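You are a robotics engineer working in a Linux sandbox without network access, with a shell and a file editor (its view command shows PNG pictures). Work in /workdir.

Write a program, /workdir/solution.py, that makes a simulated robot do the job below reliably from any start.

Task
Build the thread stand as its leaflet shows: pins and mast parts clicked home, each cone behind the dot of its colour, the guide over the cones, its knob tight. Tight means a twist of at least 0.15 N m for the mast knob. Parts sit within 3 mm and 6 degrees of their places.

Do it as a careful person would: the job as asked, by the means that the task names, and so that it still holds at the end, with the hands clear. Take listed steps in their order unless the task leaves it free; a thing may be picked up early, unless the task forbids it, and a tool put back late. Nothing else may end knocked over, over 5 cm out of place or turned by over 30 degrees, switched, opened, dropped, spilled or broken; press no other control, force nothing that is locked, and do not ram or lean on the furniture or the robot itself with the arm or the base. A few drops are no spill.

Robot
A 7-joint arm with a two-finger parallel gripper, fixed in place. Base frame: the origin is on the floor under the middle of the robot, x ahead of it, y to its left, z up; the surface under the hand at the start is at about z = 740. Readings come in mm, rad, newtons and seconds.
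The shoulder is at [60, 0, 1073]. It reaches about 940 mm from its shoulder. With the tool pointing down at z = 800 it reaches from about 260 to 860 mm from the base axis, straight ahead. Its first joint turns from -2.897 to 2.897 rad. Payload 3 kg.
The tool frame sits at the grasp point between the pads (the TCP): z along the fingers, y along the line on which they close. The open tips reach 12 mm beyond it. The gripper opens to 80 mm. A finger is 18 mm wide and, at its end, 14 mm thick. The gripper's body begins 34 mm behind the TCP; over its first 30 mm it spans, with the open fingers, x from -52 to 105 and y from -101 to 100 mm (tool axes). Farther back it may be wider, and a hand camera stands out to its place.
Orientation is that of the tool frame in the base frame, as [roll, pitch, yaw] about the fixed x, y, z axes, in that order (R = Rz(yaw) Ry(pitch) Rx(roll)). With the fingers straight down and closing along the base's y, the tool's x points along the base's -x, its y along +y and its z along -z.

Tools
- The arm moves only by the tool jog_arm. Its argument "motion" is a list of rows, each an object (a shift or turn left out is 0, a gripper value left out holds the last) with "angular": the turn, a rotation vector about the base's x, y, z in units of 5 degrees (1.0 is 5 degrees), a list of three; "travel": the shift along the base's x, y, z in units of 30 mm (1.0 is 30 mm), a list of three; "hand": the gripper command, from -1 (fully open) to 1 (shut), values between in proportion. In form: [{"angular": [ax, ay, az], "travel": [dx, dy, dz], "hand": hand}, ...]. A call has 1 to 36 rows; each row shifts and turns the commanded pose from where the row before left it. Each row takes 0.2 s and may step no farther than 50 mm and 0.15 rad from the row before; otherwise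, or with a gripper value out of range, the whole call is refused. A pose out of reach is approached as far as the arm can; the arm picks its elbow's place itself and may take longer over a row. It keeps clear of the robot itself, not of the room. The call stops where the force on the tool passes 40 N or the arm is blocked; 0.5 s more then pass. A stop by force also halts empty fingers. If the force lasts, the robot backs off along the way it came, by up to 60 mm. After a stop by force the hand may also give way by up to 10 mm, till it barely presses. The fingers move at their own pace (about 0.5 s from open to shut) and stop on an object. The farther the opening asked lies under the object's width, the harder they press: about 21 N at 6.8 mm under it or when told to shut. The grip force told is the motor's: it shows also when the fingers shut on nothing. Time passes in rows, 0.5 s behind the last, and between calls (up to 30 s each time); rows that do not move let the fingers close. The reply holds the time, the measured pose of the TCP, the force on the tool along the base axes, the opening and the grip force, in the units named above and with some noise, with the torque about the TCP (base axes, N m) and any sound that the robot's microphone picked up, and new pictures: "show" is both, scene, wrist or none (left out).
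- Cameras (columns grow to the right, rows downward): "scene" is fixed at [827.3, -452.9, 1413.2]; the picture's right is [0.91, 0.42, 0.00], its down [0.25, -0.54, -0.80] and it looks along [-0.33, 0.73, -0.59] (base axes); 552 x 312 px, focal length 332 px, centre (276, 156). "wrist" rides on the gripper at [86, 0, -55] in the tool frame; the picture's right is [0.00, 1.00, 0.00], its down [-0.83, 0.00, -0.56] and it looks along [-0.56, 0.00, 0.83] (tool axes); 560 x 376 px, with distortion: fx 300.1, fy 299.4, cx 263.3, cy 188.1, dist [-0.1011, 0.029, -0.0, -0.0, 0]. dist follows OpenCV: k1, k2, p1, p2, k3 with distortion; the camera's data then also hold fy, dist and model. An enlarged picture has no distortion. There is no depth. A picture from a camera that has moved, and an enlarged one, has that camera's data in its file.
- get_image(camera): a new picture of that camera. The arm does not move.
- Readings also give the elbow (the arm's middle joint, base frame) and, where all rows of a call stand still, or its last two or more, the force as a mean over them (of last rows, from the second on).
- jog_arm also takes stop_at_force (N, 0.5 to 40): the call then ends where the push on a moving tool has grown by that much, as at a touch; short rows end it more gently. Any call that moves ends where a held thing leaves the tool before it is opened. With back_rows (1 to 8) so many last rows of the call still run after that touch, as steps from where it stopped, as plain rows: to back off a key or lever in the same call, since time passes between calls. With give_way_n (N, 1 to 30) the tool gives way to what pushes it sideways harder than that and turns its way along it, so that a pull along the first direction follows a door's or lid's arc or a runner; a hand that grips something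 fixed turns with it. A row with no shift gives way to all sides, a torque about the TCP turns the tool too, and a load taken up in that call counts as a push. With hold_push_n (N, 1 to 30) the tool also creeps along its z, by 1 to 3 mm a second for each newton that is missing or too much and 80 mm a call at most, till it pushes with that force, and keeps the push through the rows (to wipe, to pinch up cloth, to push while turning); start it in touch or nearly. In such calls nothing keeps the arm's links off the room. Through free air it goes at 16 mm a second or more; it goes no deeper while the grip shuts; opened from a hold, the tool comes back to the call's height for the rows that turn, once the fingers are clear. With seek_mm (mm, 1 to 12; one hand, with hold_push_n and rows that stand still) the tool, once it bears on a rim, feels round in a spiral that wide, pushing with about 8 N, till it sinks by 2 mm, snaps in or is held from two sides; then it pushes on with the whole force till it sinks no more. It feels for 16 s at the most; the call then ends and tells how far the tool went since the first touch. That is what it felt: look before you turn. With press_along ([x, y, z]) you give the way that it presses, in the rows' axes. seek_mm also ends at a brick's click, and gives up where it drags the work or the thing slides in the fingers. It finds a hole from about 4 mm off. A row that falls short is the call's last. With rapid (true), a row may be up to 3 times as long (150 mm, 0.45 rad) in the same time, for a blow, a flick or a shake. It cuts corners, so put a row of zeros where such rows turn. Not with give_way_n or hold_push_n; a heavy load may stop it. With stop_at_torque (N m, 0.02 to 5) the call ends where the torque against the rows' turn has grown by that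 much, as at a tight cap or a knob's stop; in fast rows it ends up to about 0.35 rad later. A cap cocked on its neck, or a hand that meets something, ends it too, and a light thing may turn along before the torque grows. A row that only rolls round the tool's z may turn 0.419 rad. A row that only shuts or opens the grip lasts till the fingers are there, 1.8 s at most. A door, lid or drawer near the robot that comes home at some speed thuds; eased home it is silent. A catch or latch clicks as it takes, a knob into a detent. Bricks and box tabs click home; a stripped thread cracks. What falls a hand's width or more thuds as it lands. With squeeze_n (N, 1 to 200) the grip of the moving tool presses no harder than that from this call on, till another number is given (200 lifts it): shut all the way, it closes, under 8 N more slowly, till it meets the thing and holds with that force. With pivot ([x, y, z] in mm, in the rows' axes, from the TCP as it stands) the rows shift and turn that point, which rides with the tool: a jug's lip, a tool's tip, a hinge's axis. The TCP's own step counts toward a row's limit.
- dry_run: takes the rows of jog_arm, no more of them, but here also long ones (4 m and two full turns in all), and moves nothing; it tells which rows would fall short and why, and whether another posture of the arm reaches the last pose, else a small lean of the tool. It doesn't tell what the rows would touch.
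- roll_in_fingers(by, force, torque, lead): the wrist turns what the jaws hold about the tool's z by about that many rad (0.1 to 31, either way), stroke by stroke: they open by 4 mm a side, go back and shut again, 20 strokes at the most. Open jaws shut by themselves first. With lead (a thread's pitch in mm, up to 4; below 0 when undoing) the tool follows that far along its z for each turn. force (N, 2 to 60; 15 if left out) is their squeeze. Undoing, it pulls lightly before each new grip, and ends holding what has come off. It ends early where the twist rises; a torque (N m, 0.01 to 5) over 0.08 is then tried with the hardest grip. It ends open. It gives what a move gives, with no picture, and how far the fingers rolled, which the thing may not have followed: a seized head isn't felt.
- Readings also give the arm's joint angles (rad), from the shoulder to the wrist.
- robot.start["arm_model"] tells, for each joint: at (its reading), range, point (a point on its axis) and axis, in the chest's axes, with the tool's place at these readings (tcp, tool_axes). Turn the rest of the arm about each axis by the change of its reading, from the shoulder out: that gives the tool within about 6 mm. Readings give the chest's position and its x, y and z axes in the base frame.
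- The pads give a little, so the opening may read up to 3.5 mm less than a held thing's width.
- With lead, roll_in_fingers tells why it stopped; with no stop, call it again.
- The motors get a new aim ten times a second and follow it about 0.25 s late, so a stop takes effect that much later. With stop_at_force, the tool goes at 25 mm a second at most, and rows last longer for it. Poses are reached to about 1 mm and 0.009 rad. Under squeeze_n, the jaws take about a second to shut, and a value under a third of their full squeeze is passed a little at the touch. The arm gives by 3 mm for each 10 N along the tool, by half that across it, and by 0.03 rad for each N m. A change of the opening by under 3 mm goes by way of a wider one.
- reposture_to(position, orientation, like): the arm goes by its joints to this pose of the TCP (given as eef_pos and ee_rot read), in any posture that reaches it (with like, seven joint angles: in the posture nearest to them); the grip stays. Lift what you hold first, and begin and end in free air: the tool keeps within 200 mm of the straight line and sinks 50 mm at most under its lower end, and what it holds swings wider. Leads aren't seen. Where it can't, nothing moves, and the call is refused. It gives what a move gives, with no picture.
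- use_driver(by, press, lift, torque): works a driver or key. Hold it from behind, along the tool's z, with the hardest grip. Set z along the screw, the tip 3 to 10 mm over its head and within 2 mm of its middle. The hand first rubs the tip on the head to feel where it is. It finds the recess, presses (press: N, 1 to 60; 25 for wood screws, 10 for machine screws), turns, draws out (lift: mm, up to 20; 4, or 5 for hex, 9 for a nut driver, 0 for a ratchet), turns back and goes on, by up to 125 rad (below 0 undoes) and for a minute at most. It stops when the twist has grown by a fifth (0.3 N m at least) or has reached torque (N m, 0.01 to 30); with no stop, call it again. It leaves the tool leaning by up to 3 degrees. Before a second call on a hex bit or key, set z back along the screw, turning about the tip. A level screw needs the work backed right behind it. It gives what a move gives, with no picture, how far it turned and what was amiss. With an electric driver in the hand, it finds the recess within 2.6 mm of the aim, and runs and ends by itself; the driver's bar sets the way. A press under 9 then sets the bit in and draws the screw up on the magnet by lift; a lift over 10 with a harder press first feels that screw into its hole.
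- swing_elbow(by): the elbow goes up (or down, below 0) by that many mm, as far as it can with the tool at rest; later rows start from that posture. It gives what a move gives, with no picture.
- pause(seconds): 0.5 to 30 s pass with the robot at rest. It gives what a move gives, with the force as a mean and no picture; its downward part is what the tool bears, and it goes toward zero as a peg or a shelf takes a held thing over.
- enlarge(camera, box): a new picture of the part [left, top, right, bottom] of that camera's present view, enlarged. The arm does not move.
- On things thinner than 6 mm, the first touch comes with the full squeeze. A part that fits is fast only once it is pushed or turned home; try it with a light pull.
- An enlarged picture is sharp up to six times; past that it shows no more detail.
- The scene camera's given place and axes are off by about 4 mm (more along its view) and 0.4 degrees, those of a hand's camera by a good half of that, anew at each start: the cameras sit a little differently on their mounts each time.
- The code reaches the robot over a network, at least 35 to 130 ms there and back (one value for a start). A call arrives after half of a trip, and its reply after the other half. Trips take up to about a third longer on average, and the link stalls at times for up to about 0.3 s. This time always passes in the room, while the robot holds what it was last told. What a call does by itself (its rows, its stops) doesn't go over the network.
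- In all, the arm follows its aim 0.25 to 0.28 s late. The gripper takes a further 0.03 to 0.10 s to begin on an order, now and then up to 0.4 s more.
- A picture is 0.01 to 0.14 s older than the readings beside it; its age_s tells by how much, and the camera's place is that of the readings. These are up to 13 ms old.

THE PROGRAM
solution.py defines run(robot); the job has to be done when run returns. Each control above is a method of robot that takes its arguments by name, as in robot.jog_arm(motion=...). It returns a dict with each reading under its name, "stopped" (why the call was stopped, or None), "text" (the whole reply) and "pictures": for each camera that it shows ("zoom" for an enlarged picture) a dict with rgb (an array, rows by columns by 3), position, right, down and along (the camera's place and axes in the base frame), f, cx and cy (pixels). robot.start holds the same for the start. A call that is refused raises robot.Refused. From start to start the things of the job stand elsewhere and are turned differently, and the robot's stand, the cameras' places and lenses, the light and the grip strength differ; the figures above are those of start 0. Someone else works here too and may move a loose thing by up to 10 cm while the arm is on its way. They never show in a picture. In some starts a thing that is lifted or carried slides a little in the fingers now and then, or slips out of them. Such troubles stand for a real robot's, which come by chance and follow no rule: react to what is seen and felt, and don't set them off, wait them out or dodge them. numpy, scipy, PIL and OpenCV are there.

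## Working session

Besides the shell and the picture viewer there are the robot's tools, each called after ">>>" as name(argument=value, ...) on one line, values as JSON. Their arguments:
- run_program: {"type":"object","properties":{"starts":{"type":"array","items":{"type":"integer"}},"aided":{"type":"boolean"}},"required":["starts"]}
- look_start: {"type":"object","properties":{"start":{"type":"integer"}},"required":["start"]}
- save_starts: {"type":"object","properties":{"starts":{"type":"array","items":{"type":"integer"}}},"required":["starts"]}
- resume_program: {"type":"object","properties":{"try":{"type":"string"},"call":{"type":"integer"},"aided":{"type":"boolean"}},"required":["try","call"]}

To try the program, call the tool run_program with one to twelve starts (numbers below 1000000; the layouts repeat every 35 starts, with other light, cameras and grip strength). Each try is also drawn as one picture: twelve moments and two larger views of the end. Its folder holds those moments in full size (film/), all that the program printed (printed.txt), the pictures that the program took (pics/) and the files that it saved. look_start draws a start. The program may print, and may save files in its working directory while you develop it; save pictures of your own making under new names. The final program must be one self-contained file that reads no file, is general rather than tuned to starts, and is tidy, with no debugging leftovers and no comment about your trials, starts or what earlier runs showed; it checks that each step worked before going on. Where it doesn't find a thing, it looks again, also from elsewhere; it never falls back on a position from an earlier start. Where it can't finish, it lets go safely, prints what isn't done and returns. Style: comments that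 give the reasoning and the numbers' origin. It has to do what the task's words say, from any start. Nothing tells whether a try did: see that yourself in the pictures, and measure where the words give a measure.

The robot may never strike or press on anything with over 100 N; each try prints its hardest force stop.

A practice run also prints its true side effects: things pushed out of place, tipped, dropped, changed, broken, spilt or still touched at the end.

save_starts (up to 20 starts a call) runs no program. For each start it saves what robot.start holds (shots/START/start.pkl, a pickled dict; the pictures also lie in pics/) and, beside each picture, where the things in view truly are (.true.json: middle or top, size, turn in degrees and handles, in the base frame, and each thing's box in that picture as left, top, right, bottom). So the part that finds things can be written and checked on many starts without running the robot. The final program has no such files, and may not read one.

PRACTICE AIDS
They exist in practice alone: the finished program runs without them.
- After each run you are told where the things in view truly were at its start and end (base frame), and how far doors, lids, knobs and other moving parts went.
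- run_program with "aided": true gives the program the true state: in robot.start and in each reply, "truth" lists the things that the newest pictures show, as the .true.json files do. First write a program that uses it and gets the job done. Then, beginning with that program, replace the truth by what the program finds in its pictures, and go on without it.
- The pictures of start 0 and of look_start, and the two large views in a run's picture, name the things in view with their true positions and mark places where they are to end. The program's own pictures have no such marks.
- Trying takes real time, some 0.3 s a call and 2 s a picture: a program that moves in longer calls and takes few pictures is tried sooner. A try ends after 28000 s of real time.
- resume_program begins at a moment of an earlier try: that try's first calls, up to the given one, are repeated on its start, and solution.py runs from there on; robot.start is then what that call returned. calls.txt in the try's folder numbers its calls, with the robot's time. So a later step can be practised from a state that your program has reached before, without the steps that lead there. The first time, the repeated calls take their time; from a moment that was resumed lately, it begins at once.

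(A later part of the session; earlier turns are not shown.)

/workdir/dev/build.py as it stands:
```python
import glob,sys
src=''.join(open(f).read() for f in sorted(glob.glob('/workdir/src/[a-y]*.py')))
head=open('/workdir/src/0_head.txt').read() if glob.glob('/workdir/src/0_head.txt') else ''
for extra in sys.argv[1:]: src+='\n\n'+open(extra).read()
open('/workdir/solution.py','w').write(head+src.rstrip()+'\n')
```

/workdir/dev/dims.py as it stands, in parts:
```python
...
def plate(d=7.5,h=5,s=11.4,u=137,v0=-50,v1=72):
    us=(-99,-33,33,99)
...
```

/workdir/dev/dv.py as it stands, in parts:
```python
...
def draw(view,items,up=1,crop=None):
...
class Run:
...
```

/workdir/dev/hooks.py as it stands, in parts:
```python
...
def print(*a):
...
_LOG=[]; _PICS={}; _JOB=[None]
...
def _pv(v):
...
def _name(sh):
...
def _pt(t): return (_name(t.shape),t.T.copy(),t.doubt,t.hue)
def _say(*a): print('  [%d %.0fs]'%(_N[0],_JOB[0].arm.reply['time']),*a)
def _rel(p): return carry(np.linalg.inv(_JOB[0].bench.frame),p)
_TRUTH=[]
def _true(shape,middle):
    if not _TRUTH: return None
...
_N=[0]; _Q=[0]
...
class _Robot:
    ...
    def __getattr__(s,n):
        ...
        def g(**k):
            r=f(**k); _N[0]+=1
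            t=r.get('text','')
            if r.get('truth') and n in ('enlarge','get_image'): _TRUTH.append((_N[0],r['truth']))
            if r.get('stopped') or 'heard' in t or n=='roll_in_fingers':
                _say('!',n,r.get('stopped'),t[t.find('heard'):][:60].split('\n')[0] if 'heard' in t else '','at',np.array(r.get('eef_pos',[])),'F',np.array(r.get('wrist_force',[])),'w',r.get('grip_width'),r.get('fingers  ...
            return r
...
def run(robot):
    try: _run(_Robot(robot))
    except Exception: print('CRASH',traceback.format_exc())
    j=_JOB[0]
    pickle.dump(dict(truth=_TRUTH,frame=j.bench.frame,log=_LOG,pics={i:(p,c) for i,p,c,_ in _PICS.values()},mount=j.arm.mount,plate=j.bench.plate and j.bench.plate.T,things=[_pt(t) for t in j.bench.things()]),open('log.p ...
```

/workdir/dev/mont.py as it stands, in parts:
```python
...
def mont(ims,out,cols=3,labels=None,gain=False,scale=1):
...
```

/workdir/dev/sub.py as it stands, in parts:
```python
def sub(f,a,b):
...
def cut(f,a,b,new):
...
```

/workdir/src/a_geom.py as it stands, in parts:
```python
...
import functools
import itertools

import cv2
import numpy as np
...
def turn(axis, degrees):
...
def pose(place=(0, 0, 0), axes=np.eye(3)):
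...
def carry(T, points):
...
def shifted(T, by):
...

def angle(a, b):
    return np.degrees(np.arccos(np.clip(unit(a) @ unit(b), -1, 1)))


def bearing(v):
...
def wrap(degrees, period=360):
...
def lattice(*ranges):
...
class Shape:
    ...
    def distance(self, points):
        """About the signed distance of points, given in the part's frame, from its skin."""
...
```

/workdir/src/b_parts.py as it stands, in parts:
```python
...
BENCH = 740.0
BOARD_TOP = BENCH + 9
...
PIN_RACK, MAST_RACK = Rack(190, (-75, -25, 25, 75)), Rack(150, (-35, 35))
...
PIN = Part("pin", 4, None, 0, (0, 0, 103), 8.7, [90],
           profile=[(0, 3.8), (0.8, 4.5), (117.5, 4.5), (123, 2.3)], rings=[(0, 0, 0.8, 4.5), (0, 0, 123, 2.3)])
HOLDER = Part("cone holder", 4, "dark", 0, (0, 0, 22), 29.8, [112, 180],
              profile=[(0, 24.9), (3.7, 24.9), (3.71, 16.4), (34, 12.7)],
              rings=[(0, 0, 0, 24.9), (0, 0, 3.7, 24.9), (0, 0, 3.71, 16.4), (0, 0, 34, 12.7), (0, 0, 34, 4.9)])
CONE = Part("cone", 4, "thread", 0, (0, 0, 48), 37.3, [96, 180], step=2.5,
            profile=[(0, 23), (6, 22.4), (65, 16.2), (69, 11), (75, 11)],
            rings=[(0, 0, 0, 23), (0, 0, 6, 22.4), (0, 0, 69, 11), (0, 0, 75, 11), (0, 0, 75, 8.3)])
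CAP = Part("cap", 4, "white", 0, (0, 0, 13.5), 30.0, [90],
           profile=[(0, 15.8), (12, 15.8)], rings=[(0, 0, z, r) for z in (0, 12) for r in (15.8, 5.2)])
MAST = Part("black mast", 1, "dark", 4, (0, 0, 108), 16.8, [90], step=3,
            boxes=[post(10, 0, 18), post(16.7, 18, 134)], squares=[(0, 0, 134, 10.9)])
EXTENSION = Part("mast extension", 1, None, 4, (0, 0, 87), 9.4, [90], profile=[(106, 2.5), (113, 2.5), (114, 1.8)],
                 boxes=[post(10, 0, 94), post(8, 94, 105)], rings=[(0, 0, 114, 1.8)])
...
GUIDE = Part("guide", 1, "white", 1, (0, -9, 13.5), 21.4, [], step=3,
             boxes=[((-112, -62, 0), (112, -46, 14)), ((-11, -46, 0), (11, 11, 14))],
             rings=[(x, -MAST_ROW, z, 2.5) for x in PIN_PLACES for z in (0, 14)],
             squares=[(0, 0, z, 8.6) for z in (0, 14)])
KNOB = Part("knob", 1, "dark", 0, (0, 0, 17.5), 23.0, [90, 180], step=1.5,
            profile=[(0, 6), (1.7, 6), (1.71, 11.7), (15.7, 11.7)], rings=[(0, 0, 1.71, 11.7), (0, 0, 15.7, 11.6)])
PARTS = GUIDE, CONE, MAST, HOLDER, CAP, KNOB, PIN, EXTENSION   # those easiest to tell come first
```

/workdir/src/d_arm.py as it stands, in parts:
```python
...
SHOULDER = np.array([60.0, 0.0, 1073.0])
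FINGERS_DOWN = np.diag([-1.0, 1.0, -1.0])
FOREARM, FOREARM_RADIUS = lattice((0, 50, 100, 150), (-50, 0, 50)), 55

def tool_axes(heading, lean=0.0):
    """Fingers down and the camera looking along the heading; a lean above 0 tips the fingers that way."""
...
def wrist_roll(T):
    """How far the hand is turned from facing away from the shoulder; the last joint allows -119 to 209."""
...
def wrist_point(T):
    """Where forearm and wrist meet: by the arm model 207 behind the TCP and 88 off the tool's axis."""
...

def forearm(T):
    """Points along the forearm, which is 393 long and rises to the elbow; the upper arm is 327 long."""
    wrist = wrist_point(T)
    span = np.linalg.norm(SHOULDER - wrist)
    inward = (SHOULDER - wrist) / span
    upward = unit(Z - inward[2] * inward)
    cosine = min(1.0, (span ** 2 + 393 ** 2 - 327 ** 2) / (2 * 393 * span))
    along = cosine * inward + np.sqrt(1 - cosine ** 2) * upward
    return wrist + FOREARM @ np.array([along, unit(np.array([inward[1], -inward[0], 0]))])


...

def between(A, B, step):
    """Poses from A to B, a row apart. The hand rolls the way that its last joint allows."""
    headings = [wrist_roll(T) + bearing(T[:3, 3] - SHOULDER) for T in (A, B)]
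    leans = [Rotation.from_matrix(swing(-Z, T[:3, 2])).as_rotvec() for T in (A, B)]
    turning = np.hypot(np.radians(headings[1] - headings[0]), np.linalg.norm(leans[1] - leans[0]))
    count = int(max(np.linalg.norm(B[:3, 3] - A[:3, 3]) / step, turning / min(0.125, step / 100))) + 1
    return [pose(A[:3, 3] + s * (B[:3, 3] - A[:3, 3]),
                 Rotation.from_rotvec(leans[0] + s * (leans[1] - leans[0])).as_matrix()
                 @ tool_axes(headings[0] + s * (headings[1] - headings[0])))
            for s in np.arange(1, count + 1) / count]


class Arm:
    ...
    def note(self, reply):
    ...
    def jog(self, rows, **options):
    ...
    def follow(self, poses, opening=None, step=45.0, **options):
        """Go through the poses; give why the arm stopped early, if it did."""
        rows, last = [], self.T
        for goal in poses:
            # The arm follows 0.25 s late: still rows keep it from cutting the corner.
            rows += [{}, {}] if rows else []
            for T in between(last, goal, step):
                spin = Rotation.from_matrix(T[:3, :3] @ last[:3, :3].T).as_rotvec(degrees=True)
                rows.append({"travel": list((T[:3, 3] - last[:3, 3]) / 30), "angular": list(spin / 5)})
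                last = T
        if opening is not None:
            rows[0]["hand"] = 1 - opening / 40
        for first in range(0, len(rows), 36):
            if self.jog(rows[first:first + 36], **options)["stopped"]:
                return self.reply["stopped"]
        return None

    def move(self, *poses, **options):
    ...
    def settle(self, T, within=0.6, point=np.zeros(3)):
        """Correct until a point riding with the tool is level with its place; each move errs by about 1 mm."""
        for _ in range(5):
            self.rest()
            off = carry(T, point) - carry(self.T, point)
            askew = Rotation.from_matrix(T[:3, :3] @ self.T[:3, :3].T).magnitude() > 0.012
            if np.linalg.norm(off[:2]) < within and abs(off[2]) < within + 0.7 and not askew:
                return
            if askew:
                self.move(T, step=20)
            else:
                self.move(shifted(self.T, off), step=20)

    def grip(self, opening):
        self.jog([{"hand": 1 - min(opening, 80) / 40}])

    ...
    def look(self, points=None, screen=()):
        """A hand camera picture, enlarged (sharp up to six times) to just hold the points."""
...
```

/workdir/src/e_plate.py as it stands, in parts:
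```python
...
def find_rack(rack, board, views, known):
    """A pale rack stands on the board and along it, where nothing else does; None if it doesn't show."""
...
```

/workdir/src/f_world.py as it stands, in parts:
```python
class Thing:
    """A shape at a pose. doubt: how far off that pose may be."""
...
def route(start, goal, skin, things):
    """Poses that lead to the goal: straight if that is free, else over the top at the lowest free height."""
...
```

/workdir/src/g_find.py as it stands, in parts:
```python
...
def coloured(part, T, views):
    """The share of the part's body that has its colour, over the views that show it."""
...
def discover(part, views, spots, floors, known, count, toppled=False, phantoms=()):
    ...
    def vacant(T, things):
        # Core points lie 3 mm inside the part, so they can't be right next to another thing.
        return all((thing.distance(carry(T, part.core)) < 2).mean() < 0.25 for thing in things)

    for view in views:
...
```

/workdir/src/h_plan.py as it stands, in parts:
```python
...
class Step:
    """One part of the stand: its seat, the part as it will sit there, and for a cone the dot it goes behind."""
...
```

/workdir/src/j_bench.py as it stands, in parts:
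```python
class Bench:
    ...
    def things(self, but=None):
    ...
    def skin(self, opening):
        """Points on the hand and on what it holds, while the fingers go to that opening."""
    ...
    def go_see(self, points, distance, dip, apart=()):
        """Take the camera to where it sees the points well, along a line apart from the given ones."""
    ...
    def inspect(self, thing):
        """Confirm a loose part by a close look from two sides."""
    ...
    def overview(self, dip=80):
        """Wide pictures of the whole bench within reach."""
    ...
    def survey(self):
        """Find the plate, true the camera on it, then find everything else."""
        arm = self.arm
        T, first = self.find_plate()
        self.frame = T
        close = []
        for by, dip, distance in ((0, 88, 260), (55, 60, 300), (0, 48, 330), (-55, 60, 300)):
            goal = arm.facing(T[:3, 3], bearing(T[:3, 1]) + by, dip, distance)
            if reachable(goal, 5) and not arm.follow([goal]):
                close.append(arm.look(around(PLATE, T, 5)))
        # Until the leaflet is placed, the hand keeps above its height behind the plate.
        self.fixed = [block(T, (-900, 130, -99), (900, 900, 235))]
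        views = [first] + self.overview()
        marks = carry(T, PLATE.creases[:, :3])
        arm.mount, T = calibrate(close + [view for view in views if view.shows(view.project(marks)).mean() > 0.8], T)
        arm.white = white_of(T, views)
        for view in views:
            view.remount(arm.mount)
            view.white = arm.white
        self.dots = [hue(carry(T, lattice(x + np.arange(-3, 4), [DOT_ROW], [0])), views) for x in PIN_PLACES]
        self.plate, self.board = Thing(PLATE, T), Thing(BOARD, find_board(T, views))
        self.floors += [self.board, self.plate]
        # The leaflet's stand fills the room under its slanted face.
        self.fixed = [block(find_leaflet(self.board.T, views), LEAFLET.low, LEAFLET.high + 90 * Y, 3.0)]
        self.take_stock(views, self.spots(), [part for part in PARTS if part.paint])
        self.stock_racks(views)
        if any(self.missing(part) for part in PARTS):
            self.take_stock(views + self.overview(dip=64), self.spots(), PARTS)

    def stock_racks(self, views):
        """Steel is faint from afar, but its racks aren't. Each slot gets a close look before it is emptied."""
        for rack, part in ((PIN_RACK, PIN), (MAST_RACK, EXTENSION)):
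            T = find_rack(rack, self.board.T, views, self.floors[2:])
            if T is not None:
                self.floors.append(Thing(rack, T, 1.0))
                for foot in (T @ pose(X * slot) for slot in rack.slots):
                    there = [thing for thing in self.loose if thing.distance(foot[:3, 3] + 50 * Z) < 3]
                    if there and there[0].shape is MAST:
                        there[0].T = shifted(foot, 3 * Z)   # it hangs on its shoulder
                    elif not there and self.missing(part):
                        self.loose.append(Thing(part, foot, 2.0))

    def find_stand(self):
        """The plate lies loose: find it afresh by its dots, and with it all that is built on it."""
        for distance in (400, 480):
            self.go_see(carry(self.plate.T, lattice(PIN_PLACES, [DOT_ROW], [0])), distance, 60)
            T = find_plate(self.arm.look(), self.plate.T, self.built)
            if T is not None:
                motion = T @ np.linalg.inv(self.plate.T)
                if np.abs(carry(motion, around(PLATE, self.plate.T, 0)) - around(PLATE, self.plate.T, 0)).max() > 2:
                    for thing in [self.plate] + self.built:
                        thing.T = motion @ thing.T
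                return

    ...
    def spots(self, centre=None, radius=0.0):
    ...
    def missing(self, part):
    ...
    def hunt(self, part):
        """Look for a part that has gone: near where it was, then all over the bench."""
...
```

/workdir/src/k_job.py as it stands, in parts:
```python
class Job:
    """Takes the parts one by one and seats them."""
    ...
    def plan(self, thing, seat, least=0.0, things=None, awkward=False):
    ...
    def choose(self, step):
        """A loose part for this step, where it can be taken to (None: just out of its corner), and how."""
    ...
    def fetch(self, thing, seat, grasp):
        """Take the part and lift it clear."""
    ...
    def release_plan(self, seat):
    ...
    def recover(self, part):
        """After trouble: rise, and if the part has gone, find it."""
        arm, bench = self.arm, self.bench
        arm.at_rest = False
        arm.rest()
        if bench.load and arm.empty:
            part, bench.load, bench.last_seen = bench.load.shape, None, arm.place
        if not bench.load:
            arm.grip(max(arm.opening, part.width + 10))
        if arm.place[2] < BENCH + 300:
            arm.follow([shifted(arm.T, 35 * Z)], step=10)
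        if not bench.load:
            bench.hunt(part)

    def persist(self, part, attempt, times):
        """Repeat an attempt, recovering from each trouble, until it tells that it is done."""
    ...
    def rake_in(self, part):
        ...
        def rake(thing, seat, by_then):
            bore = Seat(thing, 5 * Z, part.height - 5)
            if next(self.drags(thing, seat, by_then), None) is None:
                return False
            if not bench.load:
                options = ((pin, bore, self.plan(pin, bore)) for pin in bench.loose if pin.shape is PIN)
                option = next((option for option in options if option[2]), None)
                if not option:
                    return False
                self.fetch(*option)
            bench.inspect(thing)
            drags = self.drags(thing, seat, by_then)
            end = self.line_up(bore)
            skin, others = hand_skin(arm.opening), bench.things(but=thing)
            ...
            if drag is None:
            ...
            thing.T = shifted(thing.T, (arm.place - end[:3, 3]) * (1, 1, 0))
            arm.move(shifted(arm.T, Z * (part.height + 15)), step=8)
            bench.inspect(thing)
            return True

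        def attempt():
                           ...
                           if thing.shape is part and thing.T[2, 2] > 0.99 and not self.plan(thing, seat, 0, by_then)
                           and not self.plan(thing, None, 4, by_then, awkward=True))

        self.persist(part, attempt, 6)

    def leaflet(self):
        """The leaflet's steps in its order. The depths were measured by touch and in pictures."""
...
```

```bash
cd /workdir; export OMP_NUM_THREADS=1; cat > /tmp/e.py <<'EOF'
exec(open('/workdir/dev/sub.py').read())
cut('d_arm.py','def forearm(T):','def between(','''def forearm_axes(wrist, lower=0.0):
    """Along the forearm, turned that many degrees down; to its left; and its underside.

    The forearm is 393 long and the upper arm 327; the elbow is taken to stand straight up.
    """
    x, y, z = wrist - SHOULDER
    level, span = math.hypot(x, y), math.hypot(x, y, z)
    dip = math.acos(min(1.0, (span ** 2 + 393 ** 2 - 327 ** 2) / (2 * 393 * span))) - math.atan2(z, level)
    c, s, x, y = math.cos(dip + math.radians(lower)), math.sin(dip + math.radians(lower)), x / level, y / level
    return np.array([[c * x, c * y, -s], [-y, x, 0], [-s * x, -s * y, -c]])


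def forearm(T):
    wrist = wrist_point(T)
    return wrist + FOREARM @ forearm_axes(wrist)[:2]


def reachable(T, spare=15.0):
    """Whether the arm can put the tool there; spare: mm to keep in hand, and a like share of the joints' range."""
    wrist = wrist_point(T)
    # The arm is straight with its wrist 719 from the shoulder, and folded at 230.
    if not 235 + spare < math.dist(wrist, SHOULDER) < 719 - spare:
        return False
    # The hand has to hang under the fifth joint's axis, which dips 12 degrees more than the forearm.
    # In line with it, the wrist rolls over and ends up against its stops.
    axes = forearm_axes(wrist, 12)
    _, left, under = axes @ T[:3, 2]
    if under < 0.03 + 0.008 * spare + 0.25 * abs(left):
        return False
    rolls = wrist_roll(T), math.degrees(math.atan2(-axes[0] @ T[:3, 1], -axes[0] @ T[:3, 0]))
    return all(abs(wrap(roll - 45)) < 162 - spare / 2 for roll in rolls)


''')
sub('d_arm.py','lattice((0, 50, 100, 150), (-50, 0, 50)), 55','lattice((0, -50, -100, -150), (-50, 0, 50)), 55')
sub('a_geom.py','import itertools\n','import itertools\nimport math\n')
sub('d_arm.py','''        rows, last = [], self.T
        for goal in poses:
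            # The arm follows 0.25 s late: still rows keep it from cutting the corner.
            rows += [{}, {}] if rows else []
            for T in between(last, goal, step):
                spin = Rotation.from_matrix(T[:3, :3] @ last[:3, :3].T).as_rotvec(degrees=True)
                rows.append({"travel": list((T[:3, 3] - last[:3, 3]) / 30), "angular": list(spin / 5)})
                last = T
        if opening is not None:
            rows[0]["hand"] = 1 - opening / 40
        for first in range(0, len(rows), 36):
            if self.jog(rows[first:first + 36], **options)["stopped"]:
                return self.reply["stopped"]
        return None
''','''        way = [self.T]
        for goal in poses:
            # The arm follows 0.25 s late: still rows keep it from cutting the corner.
            way += way[-1:] * 2 * (len(way) > 1) + between(way[-1], goal, step)
        rows = [{"travel": list((B[:3, 3] - A[:3, 3]) / 30), "angular": list(rotation(A, B) / 5)}
                for A, B in zip(way, way[1:])]
        if opening is not None:
            rows[0]["hand"] = 1 - opening / 40
        for first in range(0, len(rows), 36):
            if self.jog(rows[first:first + 36], **options)["stopped"]:
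                return self.reply["stopped"]
            goal = way[min(first + 36, len(rows))]
            if "out of reach" in self.reply["text"] and (math.dist(goal[:3, 3], self.place) > 6
                                                         or np.linalg.norm(rotation(self.T, goal)) > 4):
                return "the arm falls short"
        return None
''')
sub('d_arm.py','askew = Rotation.from_matrix(T[:3, :3] @ self.T[:3, :3].T).magnitude() > 0.012','askew = np.linalg.norm(rotation(self.T, T)) > 0.7')
sub('a_geom.py','def angle(a, b):','''def rotation(A, B):
    """The turn from pose A to pose B, as a vector in degrees."""
    return Rotation.from_matrix(B[:3, :3] @ A[:3, :3].T).as_rotvec(degrees=True)


def angle(a, b):''')
sub('d_arm.py','''    def grip(self, opening):''','''    def unwind(self):
        """Should the wrist have rolled over after all, bring the joints back to their usual posture, high up."""
        angles = self.reply["joint angles"]
        if abs(angles[4]) > 1.8 or angles[5] < -0.15:
            self.follow([shifted(self.T, Z * max(0, BENCH + 440 - self.place[2]))])
            if self.place[2] > BENCH + 340:
                heading = bearing(self.place - SHOULDER)
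                place = SHOULDER * (1, 1, 0) + turn(Z, heading) @ X * 480 + Z * (BENCH + 440)
                self.note(self.robot.reposture_to(
                    position=list(place), orientation=list(Rotation.from_matrix(tool_axes(heading)).as_euler("xyz")),
                    like=[np.radians(heading), 0.0, 0.0, 1.9, 0.0, 1.2, 0.0]))

    def grip(self, opening):''')
sub('k_job.py','''            arm.follow([shifted(arm.T, 35 * Z)], step=10)
        if not bench.load:
            bench.hunt(part)
''','''            arm.follow([shifted(arm.T, 35 * Z)], step=10)
        arm.unwind()
        if not bench.load:
            bench.hunt(part)
''')
# racks
cut('j_bench.py','    def stock_racks','    def find_stand','''    def stock_racks(self, views):
        """Steel is faint from afar, but its racks aren't. Each slot gets a close look before it is emptied."""
        for rack, steel in ((PIN_RACK, PIN), (MAST_RACK, EXTENSION)):
            T = find_rack(rack, self.board.T, views, self.floors[2:])
            if T is not None:
                self.floors.append(Thing(rack, T, 1.0))
                for foot in (T @ pose(X * slot) for slot in rack.slots):
                    if rack is MAST_RACK and self.missing(MAST) and coloured(MAST, foot, views) > 0.55:
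                        self.loose.append(Thing(MAST, shifted(foot, 3 * Z), 2.0))   # it hangs on its shoulder
                    elif self.missing(steel):
                        self.loose.append(Thing(steel, foot, 2.0))

''')
sub('j_bench.py','[part for part in PARTS if part.paint])','[GUIDE, CONE, HOLDER, CAP, KNOB])')
sub('g_find.py','''        # Core points lie 3 mm inside the part, so they can't be right next to another thing.
        return all((thing.distance(carry(T, part.core)) < 2).mean() < 0.25 for thing in things)
''','''        # Core points lie 3 mm inside the part, so they can't be right next to another one.
        # Heights are less sure: a part may seem sunk into what it rests on.
        return all((thing.distance(carry(T, part.core)) < (-2 if thing in floors else 2)).mean() < 0.25
                   for thing in things)
''')
sub('k_job.py','''                option = next((option for option in options if option[2]), None)
                if not option:
                    return False
                self.fetch(*option)
            bench.inspect(thing)
''','''                option = next((option for option in options if option[2]), None)
                if not option:
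                    return False
                bench.inspect(thing)
                self.fetch(*option)
''')
sub('k_job.py','''            arm.move(shifted(arm.T, Z * (part.height + 15)), step=8)
            bench.inspect(thing)
''','''            arm.move(shifted(arm.T, Z * (part.height + 15)), step=8)
''')
sub('k_job.py','not self.plan(thing, None, 4, by_then, awkward=True))','not self.plan(thing, None, 0, by_then, awkward=True))')
sub('k_job.py','self.persist(part, attempt, 6)','self.persist(part, attempt, 4)')
H='/workdir/dev/hooks.py'
sub(H,"""            if r.get('stopped') or 'heard' in t""","""            if 'joint angles' in r: _JOINTS.append((_N[0],r['eef_pos'],r['ee_rot'],r['joint angles']))
            if 'out of reach' in t: _say('SHORT',t[t.find('out of reach')+48:].split('\\n')[0][:150],np.round(r['joint angles'],2).tolist())
            if _time.process_time()>CPU_LIMIT: raise RuntimeError('dev cpu limit')
            if r.get('stopped') or 'heard' in t""")
sub(H,"_TRUTH=[]\n","_TRUTH=[]; _JOINTS=[]; CPU_LIMIT=900\n")
sub(H,"pickle.dump(dict(truth","pickle.dump(dict(joints=_JOINTS,truth")
EOF
python3 /tmp/e.py; grep -n "def find_rack" -A28 src/e_plate.py; cat > /tmp/a.py <<'EOF'
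exec(open('/workdir/dev/dv.py').read())
for r,l in ((640,0),(640,15),(640,20),(640,25),(640,35),(500,0),(500,10),(500,20),(400,0),(400,-20),(850,35),(850,55)):
    print(r,l,[ (h,reachable(pose((r,0,865),turn(Z,h)@tool_axes(0,l)))) for h in (0,45,90,135,180,-90)])
for h in (-120,-100,0,90,190,210):
    T=pose((600,0,865),tool_axes(h)); a=forearm_axes(wrist_point(T),12); print(h,wrist_roll(T),math.degrees(math.atan2(-a[0]@T[:3,1],-a[0]@T[:3,0])))
T=pose((318.1, 460.6,1094.8),FINGERS_DOWN); print(forearm_axes(wrist_point(T),12),forearm(T)[[1,10]],wrist_point(T))
t=time.time()
for _ in range(1000): reachable(T)
print(time.time()-t)
EOF
python3 /tmp/a.py
```

```text
87:def find_rack(rack, board, views, known):
88-    """A pale rack stands on the board and along it, where nothing else does; None if it doesn't show."""
89-    places = lattice(*[np.arange(a, b, 2.5) for a, b in zip(BOARD.low - rack.low, BOARD.high - rack.high)][:2], [0])
90-    shifts = places @ board[:3, :3].T
91-    cores = carry(board, rack.core) + shifts[:, None]
92-    shifts = shifts[np.min([thing.distance(cores) for thing in known], (0, 2)) > 5]
93-    fits = [refine(rack, guess, views, (3, 3, 0.1, 0.01, 0.01, 1), reach=(4, 3, 1.5, 1))
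94-            for _, guess in search(rack, [board], shifts, views, keep=12, peaks=12)]
95-    # The long rack laid over the short one fits but for one end, which then isn't pale.
96-    T, quality = max(fits, key=lambda fit: fit[1] * coloured(rack, fit[0], views) ** 3, default=(None, 0))
97-    return T if quality > 0.3 else None
98-
99-
100-def find_leaflet(board, views):
101-    """The leaflet stands behind the board and faces it."""
102-    poses = [board @ pose((0, 150, BENCH + 3 - BOARD_TOP), turn(Z, yaw) @ turn(X, -LEAFLET_LEAN))
103-             for yaw in np.arange(-24, 25, 2)]
104-    shifts = lattice(np.arange(-180, 181, 6.0), np.arange(0, 211, 6.0), [0]) @ board[:3, :3].T
105-    return max((refine(LEAFLET, T, views, (9, 9, 0.1, 0.1, 0.1, 3), reach=(6, 4, 3, 2))
106-                for _, T in search(LEAFLET, poses, shifts, views, blur=4, keep=3)), key=lambda fit: fit[1])[0]
107-
108-
109-def hue(points, views):
110-    _, red, green = views[0].tone(colours(points, views))
111-    return bearing((red, green))
112-
113-
640 0 [(0, True), (45, True), (90, True), (135, True), (180, True), (-90, True)]
640 15 [(0, True), (45, True), (90, True), (135, True), (180, True), (-90, False)]
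640 20 [(0, False), (45, True), (90, True), (135, True), (180, True), (-90, False)]
640 25 [(0, False), (45, False), (90, True), (135, True), (180, True), (-90, False)]
640 35 [(0, False), (45, False), (90, True), (135, True), (180, True), (-90, False)]
500 0 [(0, True), (45, True), (90, True), (135, True), (180, True), (-90, True)]
500 10 [(0, True), (45, True), (90, True), (135, True), (180, True), (-90, False)]
500 20 [(0, False), (45, False), (90, True), (135, True), (180, True), (-90, False)]
400 0 [(0, True), (45, True), (90, True), (135, True), (180, True), (-90, True)]
400 -20 [(0, True), (45, True), (90, True), (135, False), (180, False), (-90, True)]
850 35 [(0, False), (45, True), (90, False), (135, False), (180, False), (-90, False)]
850 55 [(0, False), (45, False), (90, False), (135, False), (180, False), (-90, False)]
-120 -120.0 -119.99999999999999
-100 -100.0 -100.0
0 0.0 0.0
90 90.0 89.99999999999999
190 190.0 -170.0
210 210.0 -150.0
[[ 0.44  0.79 -0.43]
 [-0.87  0.49  0.  ]
 [-0.21 -0.38 -0.9 ]] [[ 275.08  383.83 1301.8 ]
 [ 203.84  256.69 1337.29]] [ 275.08  383.83 1301.8 ]
0.051673173904418945
```

```bash
cd /workdir; export OMP_NUM_THREADS=1; cat > /tmp/r2.py <<'EOF'
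def run(robot):
    robot=_Robot(robot); j=Job(robot); b=j.bench; arm=j.arm
    rng=np.random.default_rng(int(abs(arm.place).sum()*10))
    try:
        b.survey(); j.steps=j.leaflet()
        for step in j.steps[:4]+[j.steps[17],j.steps[16]]:
            try:
                seat=step.seat if step.part is PIN else j.steps[16].seat
                thing,seat,grasp=j.choose(Step(step.part,seat)); j.fetch(thing,seat,grasp)
                end=shifted(j.release_plan(seat),Z*(seat.depth+30))
                way=[arm.T]+route(arm.T,end,b.skin(None),b.things()); P=[T for A,B in zip(way,way[1:]) for T in between(A,B,15)]
                n=int(rng.integers(2,len(P))); keep=[T for T in way[1:-1] if any(np.allclose(T,U) for U in P[:n])]
                arm.move(*keep,P[n]); arm.grip(arm.opening+3); b.load=None; at=arm.place; arm.grip(60); arm.move(shifted(arm.T,40*Z))
                centre=np.r_[at[:2],BOARD_TOP+30]; views=[]
                for dip in (80,56,56):
                    b.go_see(centre[None],310,dip,[centre-v.eye for v in views]); views.append(arm.look())
                _LOG.append(dict(k='discover',n=_N[0],shape=_name(step.part),views=[_pv(v) for v in views],spots=b.spots(centre,190),floors=[_pt(x) for x in b.floors],known=[_pt(x) for x in b.things()],count=1,toppled=True,found=[],at=at))
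                _say('sample',len(_LOG)-1,step.part.name,_rel(at))
            except j.troubles as t:
                print('trouble',t); b.load=None; arm.grip(60); arm.follow([shifted(arm.T,40*Z)])
        views=b.overview(dip=72)
        _LOG.append(dict(k='discover',n=_N[0],shape='PIN',views=[_pv(v) for v in views],spots=b.spots(),floors=[_pt(x) for x in b.floors],known=[_pt(x) for x in b.things()],count=4,toppled=True,found=[],at=None))
        # wrist roll-over in free air
        h=bearing(b.frame[:3,3]-SHOULDER); p=SHOULDER*(1,1,0)+turn(Z,h)@X*400+Z*1130
        arm.move(shifted(arm.T,Z*max(0,1130-arm.place[2])),pose(p,tool_axes(h)))
        for hh,l in ((0,30),(0,50),(0,62),(40,60),(80,40),(0,62),(-40,55),(0,0)):
            r=arm.follow([pose(p,turn(Z,h+hh)@tool_axes(-hh+150*(hh==0 and l==62),0)@np.eye(3)) if l==0 else pose(p,turn(Z,h+hh)@turn(Y,-l)@tool_axes(-hh+100))])
            _say('probe',hh,l,r,reachable(arm.T),np.round(arm.reply['joint angles'],2).tolist())
        arm.unwind(); _say('unwound',arm.place,np.round(arm.reply['joint angles'],2).tolist())
    except Exception: print('CRASH',traceback.format_exc())
    pickle.dump(dict(joints=_JOINTS,truth=_TRUTH,frame=j.bench.frame,log=_LOG,pics={i:(p,c) for i,p,c,_ in _PICS.values()},mount=j.arm.mount,plate=j.bench.plate and j.bench.plate.T,things=[_pt(t) for t in j.bench.things()]),open('log.pkl','wb'))
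EOF
python3 dev/build.py dev/hooks.py /tmp/r2.py; python3 -c "import solution"
```

```text
(no output)
```

>>> run_program(starts=[15,16,17,18], aided=true)

```text
start 15: the program ran to its end; ended at 386 s after 273 calls; force stops 0; side effects: none; picture: runs/019_start15/film.png
truly, at the start (base frame, mm): cone holder middle [736.0, 91.0, 766.0], turned 22.0 degrees; yellow thread cone middle [413.0, 495.0, 786.0], turned -45.0 degrees; spool cap middle [271.0, 592.0, 753.0], turned 12.0 degrees; cone holder middle [743.0, -78.0, 764.0], turned 4.0 degrees; green thread cone middle [409.0, 619.0, 786.0], turned -45.0 degrees; spool cap middle [291.0, 410.0, 755.0], turned 172.0 degrees; cone holder middle [688.0, 4.0, 766.0], turned -139.0 degrees; red thread cone middle [462.0, 541.0, 786.0], turned 143.0 degrees; spool cap middle [387.0, 270.0, 752.0], turned -158.0 degrees; cone holder middle [851.0, 53.0, 766.0], turned 67.0 degrees; blue thread cone middle [352.0, 533.0, 786.0], turned 123.0 degrees; spool cap middle [184.0, 504.0, 754.0], turned 46.0 degrees; thread guide middle [503.0, 253.0, 756.0], turned -45.0 degrees; spool pin middle [790.0, 257.0, 810.0], turned -45.0 degrees; spool pin middle [825.0, 221.0, 810.0], turned -45.0 degrees; spool pin middle [861.0, 186.0, 810.0], turned -45.0 degrees
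truly, at the end (base frame, mm): cone holder middle [736.0, 91.0, 766.0], turned 22.0 degrees; yellow thread cone middle [413.0, 495.0, 786.0], turned -45.0 degrees; spool cap middle [270.0, 593.0, 753.0], turned 12.0 degrees; cone holder middle [743.0, -78.0, 764.0], turned 4.0 degrees; green thread cone middle [409.0, 619.0, 786.0], turned -45.0 degrees; spool cap middle [291.0, 410.0, 755.0], turned 172.0 degrees; cone holder middle [688.0, 4.0, 766.0], turned -139.0 degrees; red thread cone middle [462.0, 541.0, 786.0], turned 143.0 degrees; spool cap middle [387.0, 270.0, 752.0], turned -158.0 degrees; cone holder middle [851.0, 53.0, 766.0], turned 66.0 degrees; blue thread cone middle [352.0, 533.0, 786.0], turned 123.0 degrees; spool cap middle [184.0, 504.0, 754.0], turned 46.0 degrees; thread guide middle [503.0, 253.0, 756.0], turned -45.0 degrees; spool pin middle [727.0, 418.0, 745.0], turned 33.0 degrees; spool pin middle [808.0, 187.0, 758.0], turned 47.0 degrees; spool pin middle [656.0, 298.0, 834.0], turned -55.0 degrees

start 16: the program ran to its end; ended at 344 s after 243 calls; force stops 0; side effects: none; picture: runs/019_start16/film.png
truly, at the start (base frame, mm): cone holder middle [464.0, -618.0, 766.0], turned 78.0 degrees; yellow thread cone middle [492.0, 8.0, 786.0], turned -90.0 degrees; spool cap middle [498.0, 249.0, 746.0], turned -122.0 degrees; cone holder middle [741.0, -497.0, 757.0], turned 121.0 degrees; green thread cone middle [577.0, 98.0, 786.0], turned -90.0 degrees; spool cap middle [635.0, -249.0, 751.0], turned -169.0 degrees; cone holder middle [328.0, -429.0, 766.0], turned -65.0 degrees; red thread cone middle [585.0, -9.0, 786.0], turned -64.0 degrees; spool cap middle [308.0, -201.0, 751.0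], turned -6.0 degrees; cone holder middle [544.0, -699.0, 757.0], turned 20.0 degrees; blue thread cone middle [504.0, 115.0, 786.0], turned -162.0 degrees; spool cap middle [315.0, -261.0, 752.0], turned 162.0 degrees; thread guide middle [384.0, -227.0, 756.0], turned -90.0 degrees; spool pin middle [590.0, -427.0, 810.0], turned -90.0 degrees; spool pin middle [590.0, -477.0, 810.0], turned -90.0 degrees; spool pin middle [590.0, -527.0, 810.0], turned -90.0 degrees
truly, at the end (base frame, mm): cone holder middle [464.0, -618.0, 766.0], turned 78.0 degrees; yellow thread cone middle [492.0, 8.0, 786.0], turned -90.0 degrees; spool cap middle [498.0, 249.0, 746.0], turned -122.0 degrees; cone holder middle [741.0, -497.0, 757.0], turned 121.0 degrees; green thread cone middle [577.0, 98.0, 786.0], turned -90.0 degrees; spool cap middle [635.0, -249.0, 751.0], turned -169.0 degrees; cone holder middle [328.0, -429.0, 766.0], turned -65.0 degrees; red thread cone middle [585.0, -9.0, 786.0], turned -64.0 degrees; spool cap middle [308.0, -201.0, 751.0], turned -6.0 degrees; cone holder middle [544.0, -699.0, 757.0], turned 20.0 degrees; blue thread cone middle [504.0, 115.0, 786.0], turned -162.0 degrees; spool cap middle [315.0, -261.0, 752.0], turned 162.0 degrees; thread guide middle [384.0, -227.0, 756.0], turned -90.0 degrees; spool pin middle [533.0, -199.0, 834.0], turned -44.0 degrees; spool pin middle [559.0, -243.0, 778.0], turned -12.0 degrees; spool pin middle [575.0, -351.0, 777.0], turned -104.0 degrees

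start 17: the program ran to its end; ended at 338 s after 248 calls; force stops 0; side effects: none; picture: runs/019_start17/film.png
truly, at the start (base frame, mm): cone holder middle [701.0, -7.0, 766.0], turned 94.0 degrees; yellow thread cone middle [377.0, 530.0, 786.0], turned -45.0 degrees; spool cap middle [189.0, 583.0, 753.0], turned 70.0 degrees; cone holder middle [677.0, 195.0, 766.0], turned 107.0 degrees; green thread cone middle [381.0, 670.0, 786.0], turned -96.0 degrees; spool cap middle [625.0, 475.0, 753.0], turned 23.0 degrees; cone holder middle [735.0, 93.0, 766.0], turned -35.0 degrees; red thread cone middle [438.0, 591.0, 786.0], turned -45.0 degrees; spool cap middle [369.0, 382.0, 755.0], turned -119.0 degrees; cone holder middle [948.0, 89.0, 757.0], turned 2.0 degrees; blue thread cone middle [298.0, 623.0, 786.0], turned 78.0 degrees; spool cap middle [149.0, 530.0, 755.0], turned -71.0 degrees; thread guide middle [461.0, 244.0, 756.0], turned 167.0 degrees; spool pin middle [754.0, 292.0, 810.0], turned -45.0 degrees; spool pin middle [790.0, 257.0, 810.0], turned -45.0 degrees; spool pin middle [825.0, 221.0, 810.0], turned -45.0 degrees
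truly, at the end (base frame, mm): cone holder middle [701.0, -7.0, 766.0], turned 94.0 degrees; yellow thread cone middle [377.0, 530.0, 786.0], turned -45.0 degrees; spool cap middle [189.0, 583.0, 753.0], turned 70.0 degrees; cone holder middle [677.0, 195.0, 766.0], turned 107.0 degrees; green thread cone middle [381.0, 670.0, 786.0], turned -96.0 degrees; spool cap middle [625.0, 475.0, 753.0], turned 23.0 degrees; cone holder middle [735.0, 93.0, 766.0], turned -35.0 degrees; red thread cone middle [438.0, 591.0, 786.0], turned -45.0 degrees; spool cap middle [369.0, 382.0, 755.0], turned -119.0 degrees; cone holder middle [948.0, 89.0, 757.0], turned 2.0 degrees; blue thread cone middle [298.0, 623.0, 786.0], turned 78.0 degrees; spool cap middle [149.0, 530.0, 755.0], turned -71.0 degrees; thread guide middle [461.0, 244.0, 756.0], turned 167.0 degrees; spool pin middle [579.0, 397.0, 834.0], turned -25.0 degrees; spool pin middle [712.0, 306.0, 810.0], turned -40.0 degrees; spool pin middle [750.0, 265.0, 810.0], turned -40.0 degrees
trouble it has left the fingers

start 18: the program ran to its end; ended at 336 s after 234 calls; force stops 0; side effects: none; picture: runs/019_start18/film.png
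truly, at the start (base frame, mm): cone holder middle [391.0, -394.0, 766.0], turned 140.0 degrees; yellow thread cone middle [542.0, 108.0, 786.0], turned -90.0 degrees; spool cap middle [465.0, 269.0, 755.0], turned 177.0 degrees; cone holder middle [606.0, -535.0, 764.0], turned -154.0 degrees; green thread cone middle [627.0, 198.0, 786.0], turned -90.0 degrees; spool cap middle [475.0, 169.0, 755.0], turned 73.0 degrees; cone holder middle [422.0, -519.0, 766.0], turned -40.0 degrees; red thread cone middle [623.0, 99.0, 786.0], turned 56.0 degrees; spool cap middle [363.0, -53.0, 751.0], turned 51.0 degrees; cone holder middle [726.0, -491.0, 757.0], turned 36.0 degrees; blue thread cone middle [542.0, 198.0, 786.0], turned -90.0 degrees; spool cap middle [349.0, 202.0, 746.0], turned -6.0 degrees; thread guide middle [435.0, -127.0, 756.0], turned -90.0 degrees; spool pin middle [640.0, -327.0, 810.0], turned -90.0 degrees; spool pin middle [640.0, -377.0, 810.0], turned -90.0 degrees; spool pin middle [640.0, -427.0, 810.0], turned -90.0 degrees
truly, at the end (base frame, mm): cone holder middle [391.0, -394.0, 766.0], turned 140.0 degrees; yellow thread cone middle [542.0, 108.0, 786.0], turned -90.0 degrees; spool cap middle [465.0, 269.0, 755.0], turned 177.0 degrees; cone holder middle [606.0, -535.0, 764.0], turned -154.0 degrees; green thread cone middle [627.0, 198.0, 786.0], turned -90.0 degrees; spool cap middle [475.0, 169.0, 755.0], turned 73.0 degrees; cone holder middle [422.0, -519.0, 766.0], turned -40.0 degrees; red thread cone middle [623.0, 99.0, 786.0], turned 56.0 degrees; spool cap middle [363.0, -53.0, 751.0], turned 51.0 degrees; cone holder middle [726.0, -491.0, 757.0], turned 36.0 degrees; blue thread cone middle [542.0, 198.0, 786.0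], turned -90.0 degrees; spool cap middle [349.0, 202.0, 746.0], turned -6.0 degrees; thread guide middle [435.0, -127.0, 756.0], turned -90.0 degrees; spool pin middle [640.0, -327.0, 810.0], turned -101.0 degrees; spool pin middle [573.0, -185.0, 834.0], turned -81.0 degrees; spool pin middle [575.0, -254.0, 834.0], turned -77.0 degrees
trouble it has left the fingers
trouble the arm falls short
trouble none is found that can be taken
```

```bash
cd /workdir; export OMP_NUM_THREADS=1; grep -h -E "sample|probe|unwound|SHORT|trouble|discover" runs/019_start15/trace.txt | cut -c1-230; for s in 16 17 18; do echo $s; grep -h -E "sample|unwound|SHORT|trouble|left the" runs/019_start$s/trace.txt | cut -c1-230; done; cat > /tmp/a.py <<'EOF'
exec(open('/workdir/dev/dv.py').read())
ims=[];lab=[]
for s in 15,16,17,18:
    R=Run(f'019_start{s}'); idx=[i for i,e in enumerate(R.log) if e.get('at') is not None]
    for i in idx[-3],idx[-2],idx[-1]:
        ims.append(draw(R.views(i)[0],[])); lab.append(f'{s}:{i}')
mont(ims,'/workdir/pics/a.png',3,lab,scale=0.95)
EOF
python3 /tmp/a.py
```

```text
  [40 46s] discover 0 guide False 1/1 [(-2, -131, -19, 0)] [81, 81, 68, 54] 42s
  [40 46s] discover 1 cone False 4/4 [(-307, -40, 11, 0), (-328, 61, 11, 0), (-235, 43, 11, 0), (-237, -24, 11, 0)] [84, 81, 79, 75, 57, 37, 36] 5s
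  [40 46s] discover 2 cone holder False 4/4 [(305, -176, -9, 0), (401, -194, -11, 19), (277, -80, -9, 0), (385, -25, -9, 0)] [67, 66, 65, 65, 64, 30, 27] 11s
  [40 46s] discover 3 cap False 4/4 [(-97, -200, -23, 27), (-263, -170, -21, 0), (-406, -180, -22, 35), (-407, -56, -22, 31)] [82, 78, 78, 77, 76, 74, 46] 7s
  [40 46s] discover 4 knob False 1/1 [(-157, -113, -19, 0)] [73, 31, 30, 26] 2s
  [76 120s] sample 11 pin [ 40.2  38.7 124.3]
  [109 173s] sample 20 pin [211.7  66.7 116.3]
  [142 214s] sample 25 pin [ 72.9   8.5 127.2]
  [169 252s] sample 30 pin [137.6  14.8 150.5]
  [209 303s] sample 35 mast extension [112.1  36.3 237.1]
  [238 338s] sample 40 black mast [137.8  29.1 159.9]
  [264 368s] probe 0 30 None True [0.22, -0.81, 0.36, 2.77, 0.44, 0.66, -2.06]
  [265 370s] probe 0 50 None False [0.46, -0.83, 0.27, 2.98, 0.66, 0.12, -2.2]
  [266 370s] probe 0 62 None False [0.85, -0.73, 0.01, 3.03, 0.87, -0.33, -2.45]
  [267 372s] probe 40 60 None False [0.97, -0.89, -0.51, 2.89, 0.84, 0.39, -2.53]
  [268 374s] probe 80 40 None True [0.83, -0.55, -0.48, 2.49, 0.49, 1.18, -2.1]
  [269 377s] probe 0 62 None False [0.89, -0.72, -0.03, 3.03, 0.85, -0.36, -2.44]
  [270 377s] SHORT row 5 (row 5: joint 6, 7 at its end (1 is at the shoulder); short by 2.0 mm and 0.07 rad) [0.34, -0.44, 0.65, 2.55, 2.12, -0.57, -3.64]
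  [270 379s] probe -40 55 the arm falls short False [0.34, -0.44, 0.65, 2.55, 2.12, -0.57, -3.64]
  [271 379s] SHORT row 1 (row 1: joint 6, 7 at its end (1 is at the shoulder); short by 2.0 mm and 0.07 rad) [0.36, -0.43, 0.62, 2.53, 2.16, -0.57, -3.64]
  [271 380s] probe 0 0 the arm falls short False [0.36, -0.43, 0.62, 2.53, 2.16, -0.57, -3.64]
  [272 380s] SHORT row 1 (row 1: joint 6, 7 at its end (1 is at the shoulder); short by 26.0 mm and 0.0 rad) [0.36, -0.44, 0.62, 2.53, 2.16, -0.57, -3.65]
  [273 386s] unwound [ 465.1  258.4 1179.4] [0.52, -0.26, 0.04, 2.07, 0.02, 1.33, -0.02]
16
  [67 107s] sample 9 pin [-25.1  22.4 124.3]
  [96 148s] sample 14 pin [ 84.5  33.9 121.1]
  [125 185s] sample 19 pin [120.5  28.  143.3]
  [152 220s] sample 24 pin [269.1  54.7 150.9]
  [179 256s] sample 29 mast extension [  3.7  57.5 139. ]
  [210 296s] sample 34 black mast [130.4  34.2 124.8]
  [243 344s] unwound [ 418.5 -178.5 1129.9] [-0.17, -0.51, -0.26, 2.41, -0.13, 1.23, 0.12]
17
  [67 106s] sample 9 pin [ -1.8  21.3 131.3]
  [106 150s] sample 16 pin [157.5  52.  122.4]
  [133 187s] sample 21 pin [212.2  47.9 123.3]
trouble it has left the fingers
  [184 246s] sample 30 mast extension [306.6   5.2 145.9]
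  [213 283s] sample 35 black mast [181.9  14.7 128.6]
  [245 328s] SHORT row 5 (row 5: joint 6, 7 at its end (1 is at the shoulder); short by 1.0 mm and 0.087 rad) [0.49, -0.44, 0.6, 2.56, 2.11, -0.57, -3.63]
  [246 330s] SHORT row 1 (row 1: joint 6, 7 at its end (1 is at the shoulder); short by 2.0 mm and 0.07 rad) [0.51, -0.44, 0.56, 2.54, 2.15, -0.57, -3.64]
  [247 331s] SHORT row 1 (row 1: joint 6, 7 at its end (1 is at the shoulder); short by 25.0 mm and 0.0 rad) [0.51, -0.43, 0.55, 2.54, 2.16, -0.57, -3.65]
  [248 338s] unwound [ 443.5  289.4 1180. ] [0.6, -0.26, 0.04, 2.07, 0.01, 1.33, -0.01]
18
  [29 32s] SHORT row 6 (row 6: joint 1 at its end (1 is at the shoulder); short by 34.0 mm and 0.07 rad) [-2.86, -1.17, 1.58, 1.14, 1.37, 2.1, 0.42]
  [30 35s] SHORT row 1 (row 1: joint 1 at its end (1 is at the shoulder); short by 17.0 mm and 0.105 rad) [-2.86, -1.17, 1.59, 1.14, 1.37, 2.1, 0.42]
  [31 36s] SHORT row 1 (row 1: joint 1 at its end (1 is at the shoulder); short by 7.0 mm and 0.052 rad) [-2.86, -1.14, 1.62, 1.14, 1.35, 2.08, 0.47]
  [32 37s] SHORT row 4 (row 4: joint 1 at its end (1 is at the shoulder); short by 5.0 mm and 0.105 rad) [-2.86, -1.21, 1.54, 1.09, 1.32, 2.09, 0.13]
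  [33 38s] SHORT row 1 (row 1: joint 1 at its end (1 is at the shoulder); short by 40.0 mm and 0.035 rad) [-2.86, -1.21, 1.54, 1.1, 1.32, 2.08, 0.12]
  [34 39s] SHORT row 1 (row 1: joint 1 at its end (1 is at the shoulder); short by 34.0 mm and 0.035 rad) [-2.86, -1.21, 1.54, 1.11, 1.32, 2.08, 0.11]
  [35 40s] SHORT row 1 (row 1: joint 1 at its end (1 is at the shoulder); short by 37.0 mm and 0.07 rad) [-2.86, -1.21, 1.54, 1.12, 1.31, 2.07, 0.09]
  [36 41s] SHORT row 1 (row 1: joint 1 at its end (1 is at the shoulder); short by 36.0 mm and 0.087 rad) [-2.86, -1.19, 1.57, 1.12, 1.27, 2.04, 0.08]
  [37 42s] SHORT row 1 (row 1: joint 1 at its end (1 is at the shoulder); short by 23.0 mm and 0.052 rad) [-2.85, -1.18, 1.56, 1.17, 1.26, 2.04, 0.07]
  [38 43s] SHORT row 1 (row 1: joint 1 at its end (1 is at the shoulder); short by 36.0 mm and 0.017 rad) [-2.85, -1.18, 1.56, 1.18, 1.26, 2.03, 0.05]
  [39 44s] SHORT row 3 (row 3: joint 1 at its end (1 is at the shoulder); short by 28.0 mm and 0.122 rad) [-2.86, -1.09, 1.63, 1.3, 1.16, 1.92, 0.19]
  [40 45s] SHORT row 1 (row 1: joint 1 at its end (1 is at the shoulder); short by 38.0 mm and 0.087 rad) [-2.86, -1.09, 1.63, 1.3, 1.16, 1.92, 0.17]
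  [59 94s] SHORT row 4 (row 4: joint 1 at its end (1 is at the shoulder); short by 17.0 mm and 0.017 rad) [-2.86, -1.2, 1.56, 1.31, 1.19, 1.81, -0.11]
  [60 97s] SHORT row 1 (row 1: joint 1 at its end (1 is at the shoulder); short by 39.0 mm and 0.052 rad) [-2.86, -1.2, 1.56, 1.31, 1.19, 1.81, -0.11]
  [61 98s] SHORT row 1 (row 1: joint 1 at its end (1 is at the shoulder); short by 33.0 mm and 0.105 rad) [-2.86, -1.2, 1.56, 1.31, 1.19, 1.81, -0.12]
  [62 98s] SHORT row 1 (row 1: joint 1 at its end (1 is at the shoulder); short by 24.0 mm and 0.105 rad) [-2.86, -1.18, 1.58, 1.31, 1.17, 1.79, -0.12]
trouble it has left the fingers
  [90 135s] SHORT row 11 (row 11: joint 1 at its end (1 is at the shoulder); short by 6.0 mm and 0.087 rad) [-2.86, -1.39, 1.61, 1.42, 1.39, 1.63, 0.0]
trouble the arm falls short
  [92 140s] SHORT row 1 (row 1: joint 1 at its end (1 is at the shoulder); short by 20.0 mm and 0.0 rad) [-2.86, -1.34, 1.61, 1.41, 1.35, 1.64, 0.0]
  [121 183s] sample 15 pin [ 56.8   4.3 154.7]
  [150 223s] sample 20 pin [124.3   5.9 163.6]
trouble none is found that can be taken
  [199 288s] sample 39 black mast [122.9  24.6 137. ]
  [215 304s] SHORT row 3 (row 3: joint 1 at its end (1 is at the shoulder); short by 9.0 mm and 0.035 rad) [-2.85, -1.2, 1.56, 1.26, 1.35, 1.86, 0.55]
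  [216 306s] SHORT row 1 (row 1: joint 1 at its end (1 is at the shoulder); short by 22.0 mm and 0.105 rad) [-2.86, -1.2, 1.56, 1.26, 1.35, 1.86, 0.55]
  [217 306s] SHORT row 1 (row 1: joint 1 at its end (1 is at the shoulder); short by 21.0 mm and 0.105 rad) [-2.86, -1.17, 1.6, 1.26, 1.31, 1.84, 0.55]
  [218 307s] SHORT row 1 (row 1: joint 1 at its end (1 is at the shoulder); short by 18.0 mm and 0.105 rad) [-2.86, -1.17, 1.6, 1.26, 1.31, 1.84, 0.54]
  [219 308s] SHORT row 1 (row 1: joint 1 at its end (1 is at the shoulder); short by 12.0 mm and 0.017 rad) [-2.86, -1.18, 1.55, 1.32, 1.32, 1.86, 0.5]
  [220 309s] SHORT row 1 (row 1: joint 1 at its end (1 is at the shoulder); short by 23.0 mm and 0.052 rad) [-2.86, -1.17, 1.55, 1.37, 1.32, 1.85, 0.51]
  [221 310s] SHORT row 1 (row 1: joint 1 at its end (1 is at the shoulder); short by 34.0 mm and 0.017 rad) [-2.86, -1.17, 1.54, 1.39, 1.31, 1.85, 0.49]
  [222 311s] SHORT row 1 (row 1: joint 1 at its end (1 is at the shoulder); short by 19.0 mm and 0.07 rad) [-2.86, -1.16, 1.54, 1.4, 1.31, 1.85, 0.5]
  [234 336s] unwound [ 449.9  -97.6 1128.5] [-1.68, -1.19, 0.97, 2.33, 0.88, 1.7, -0.78]
```

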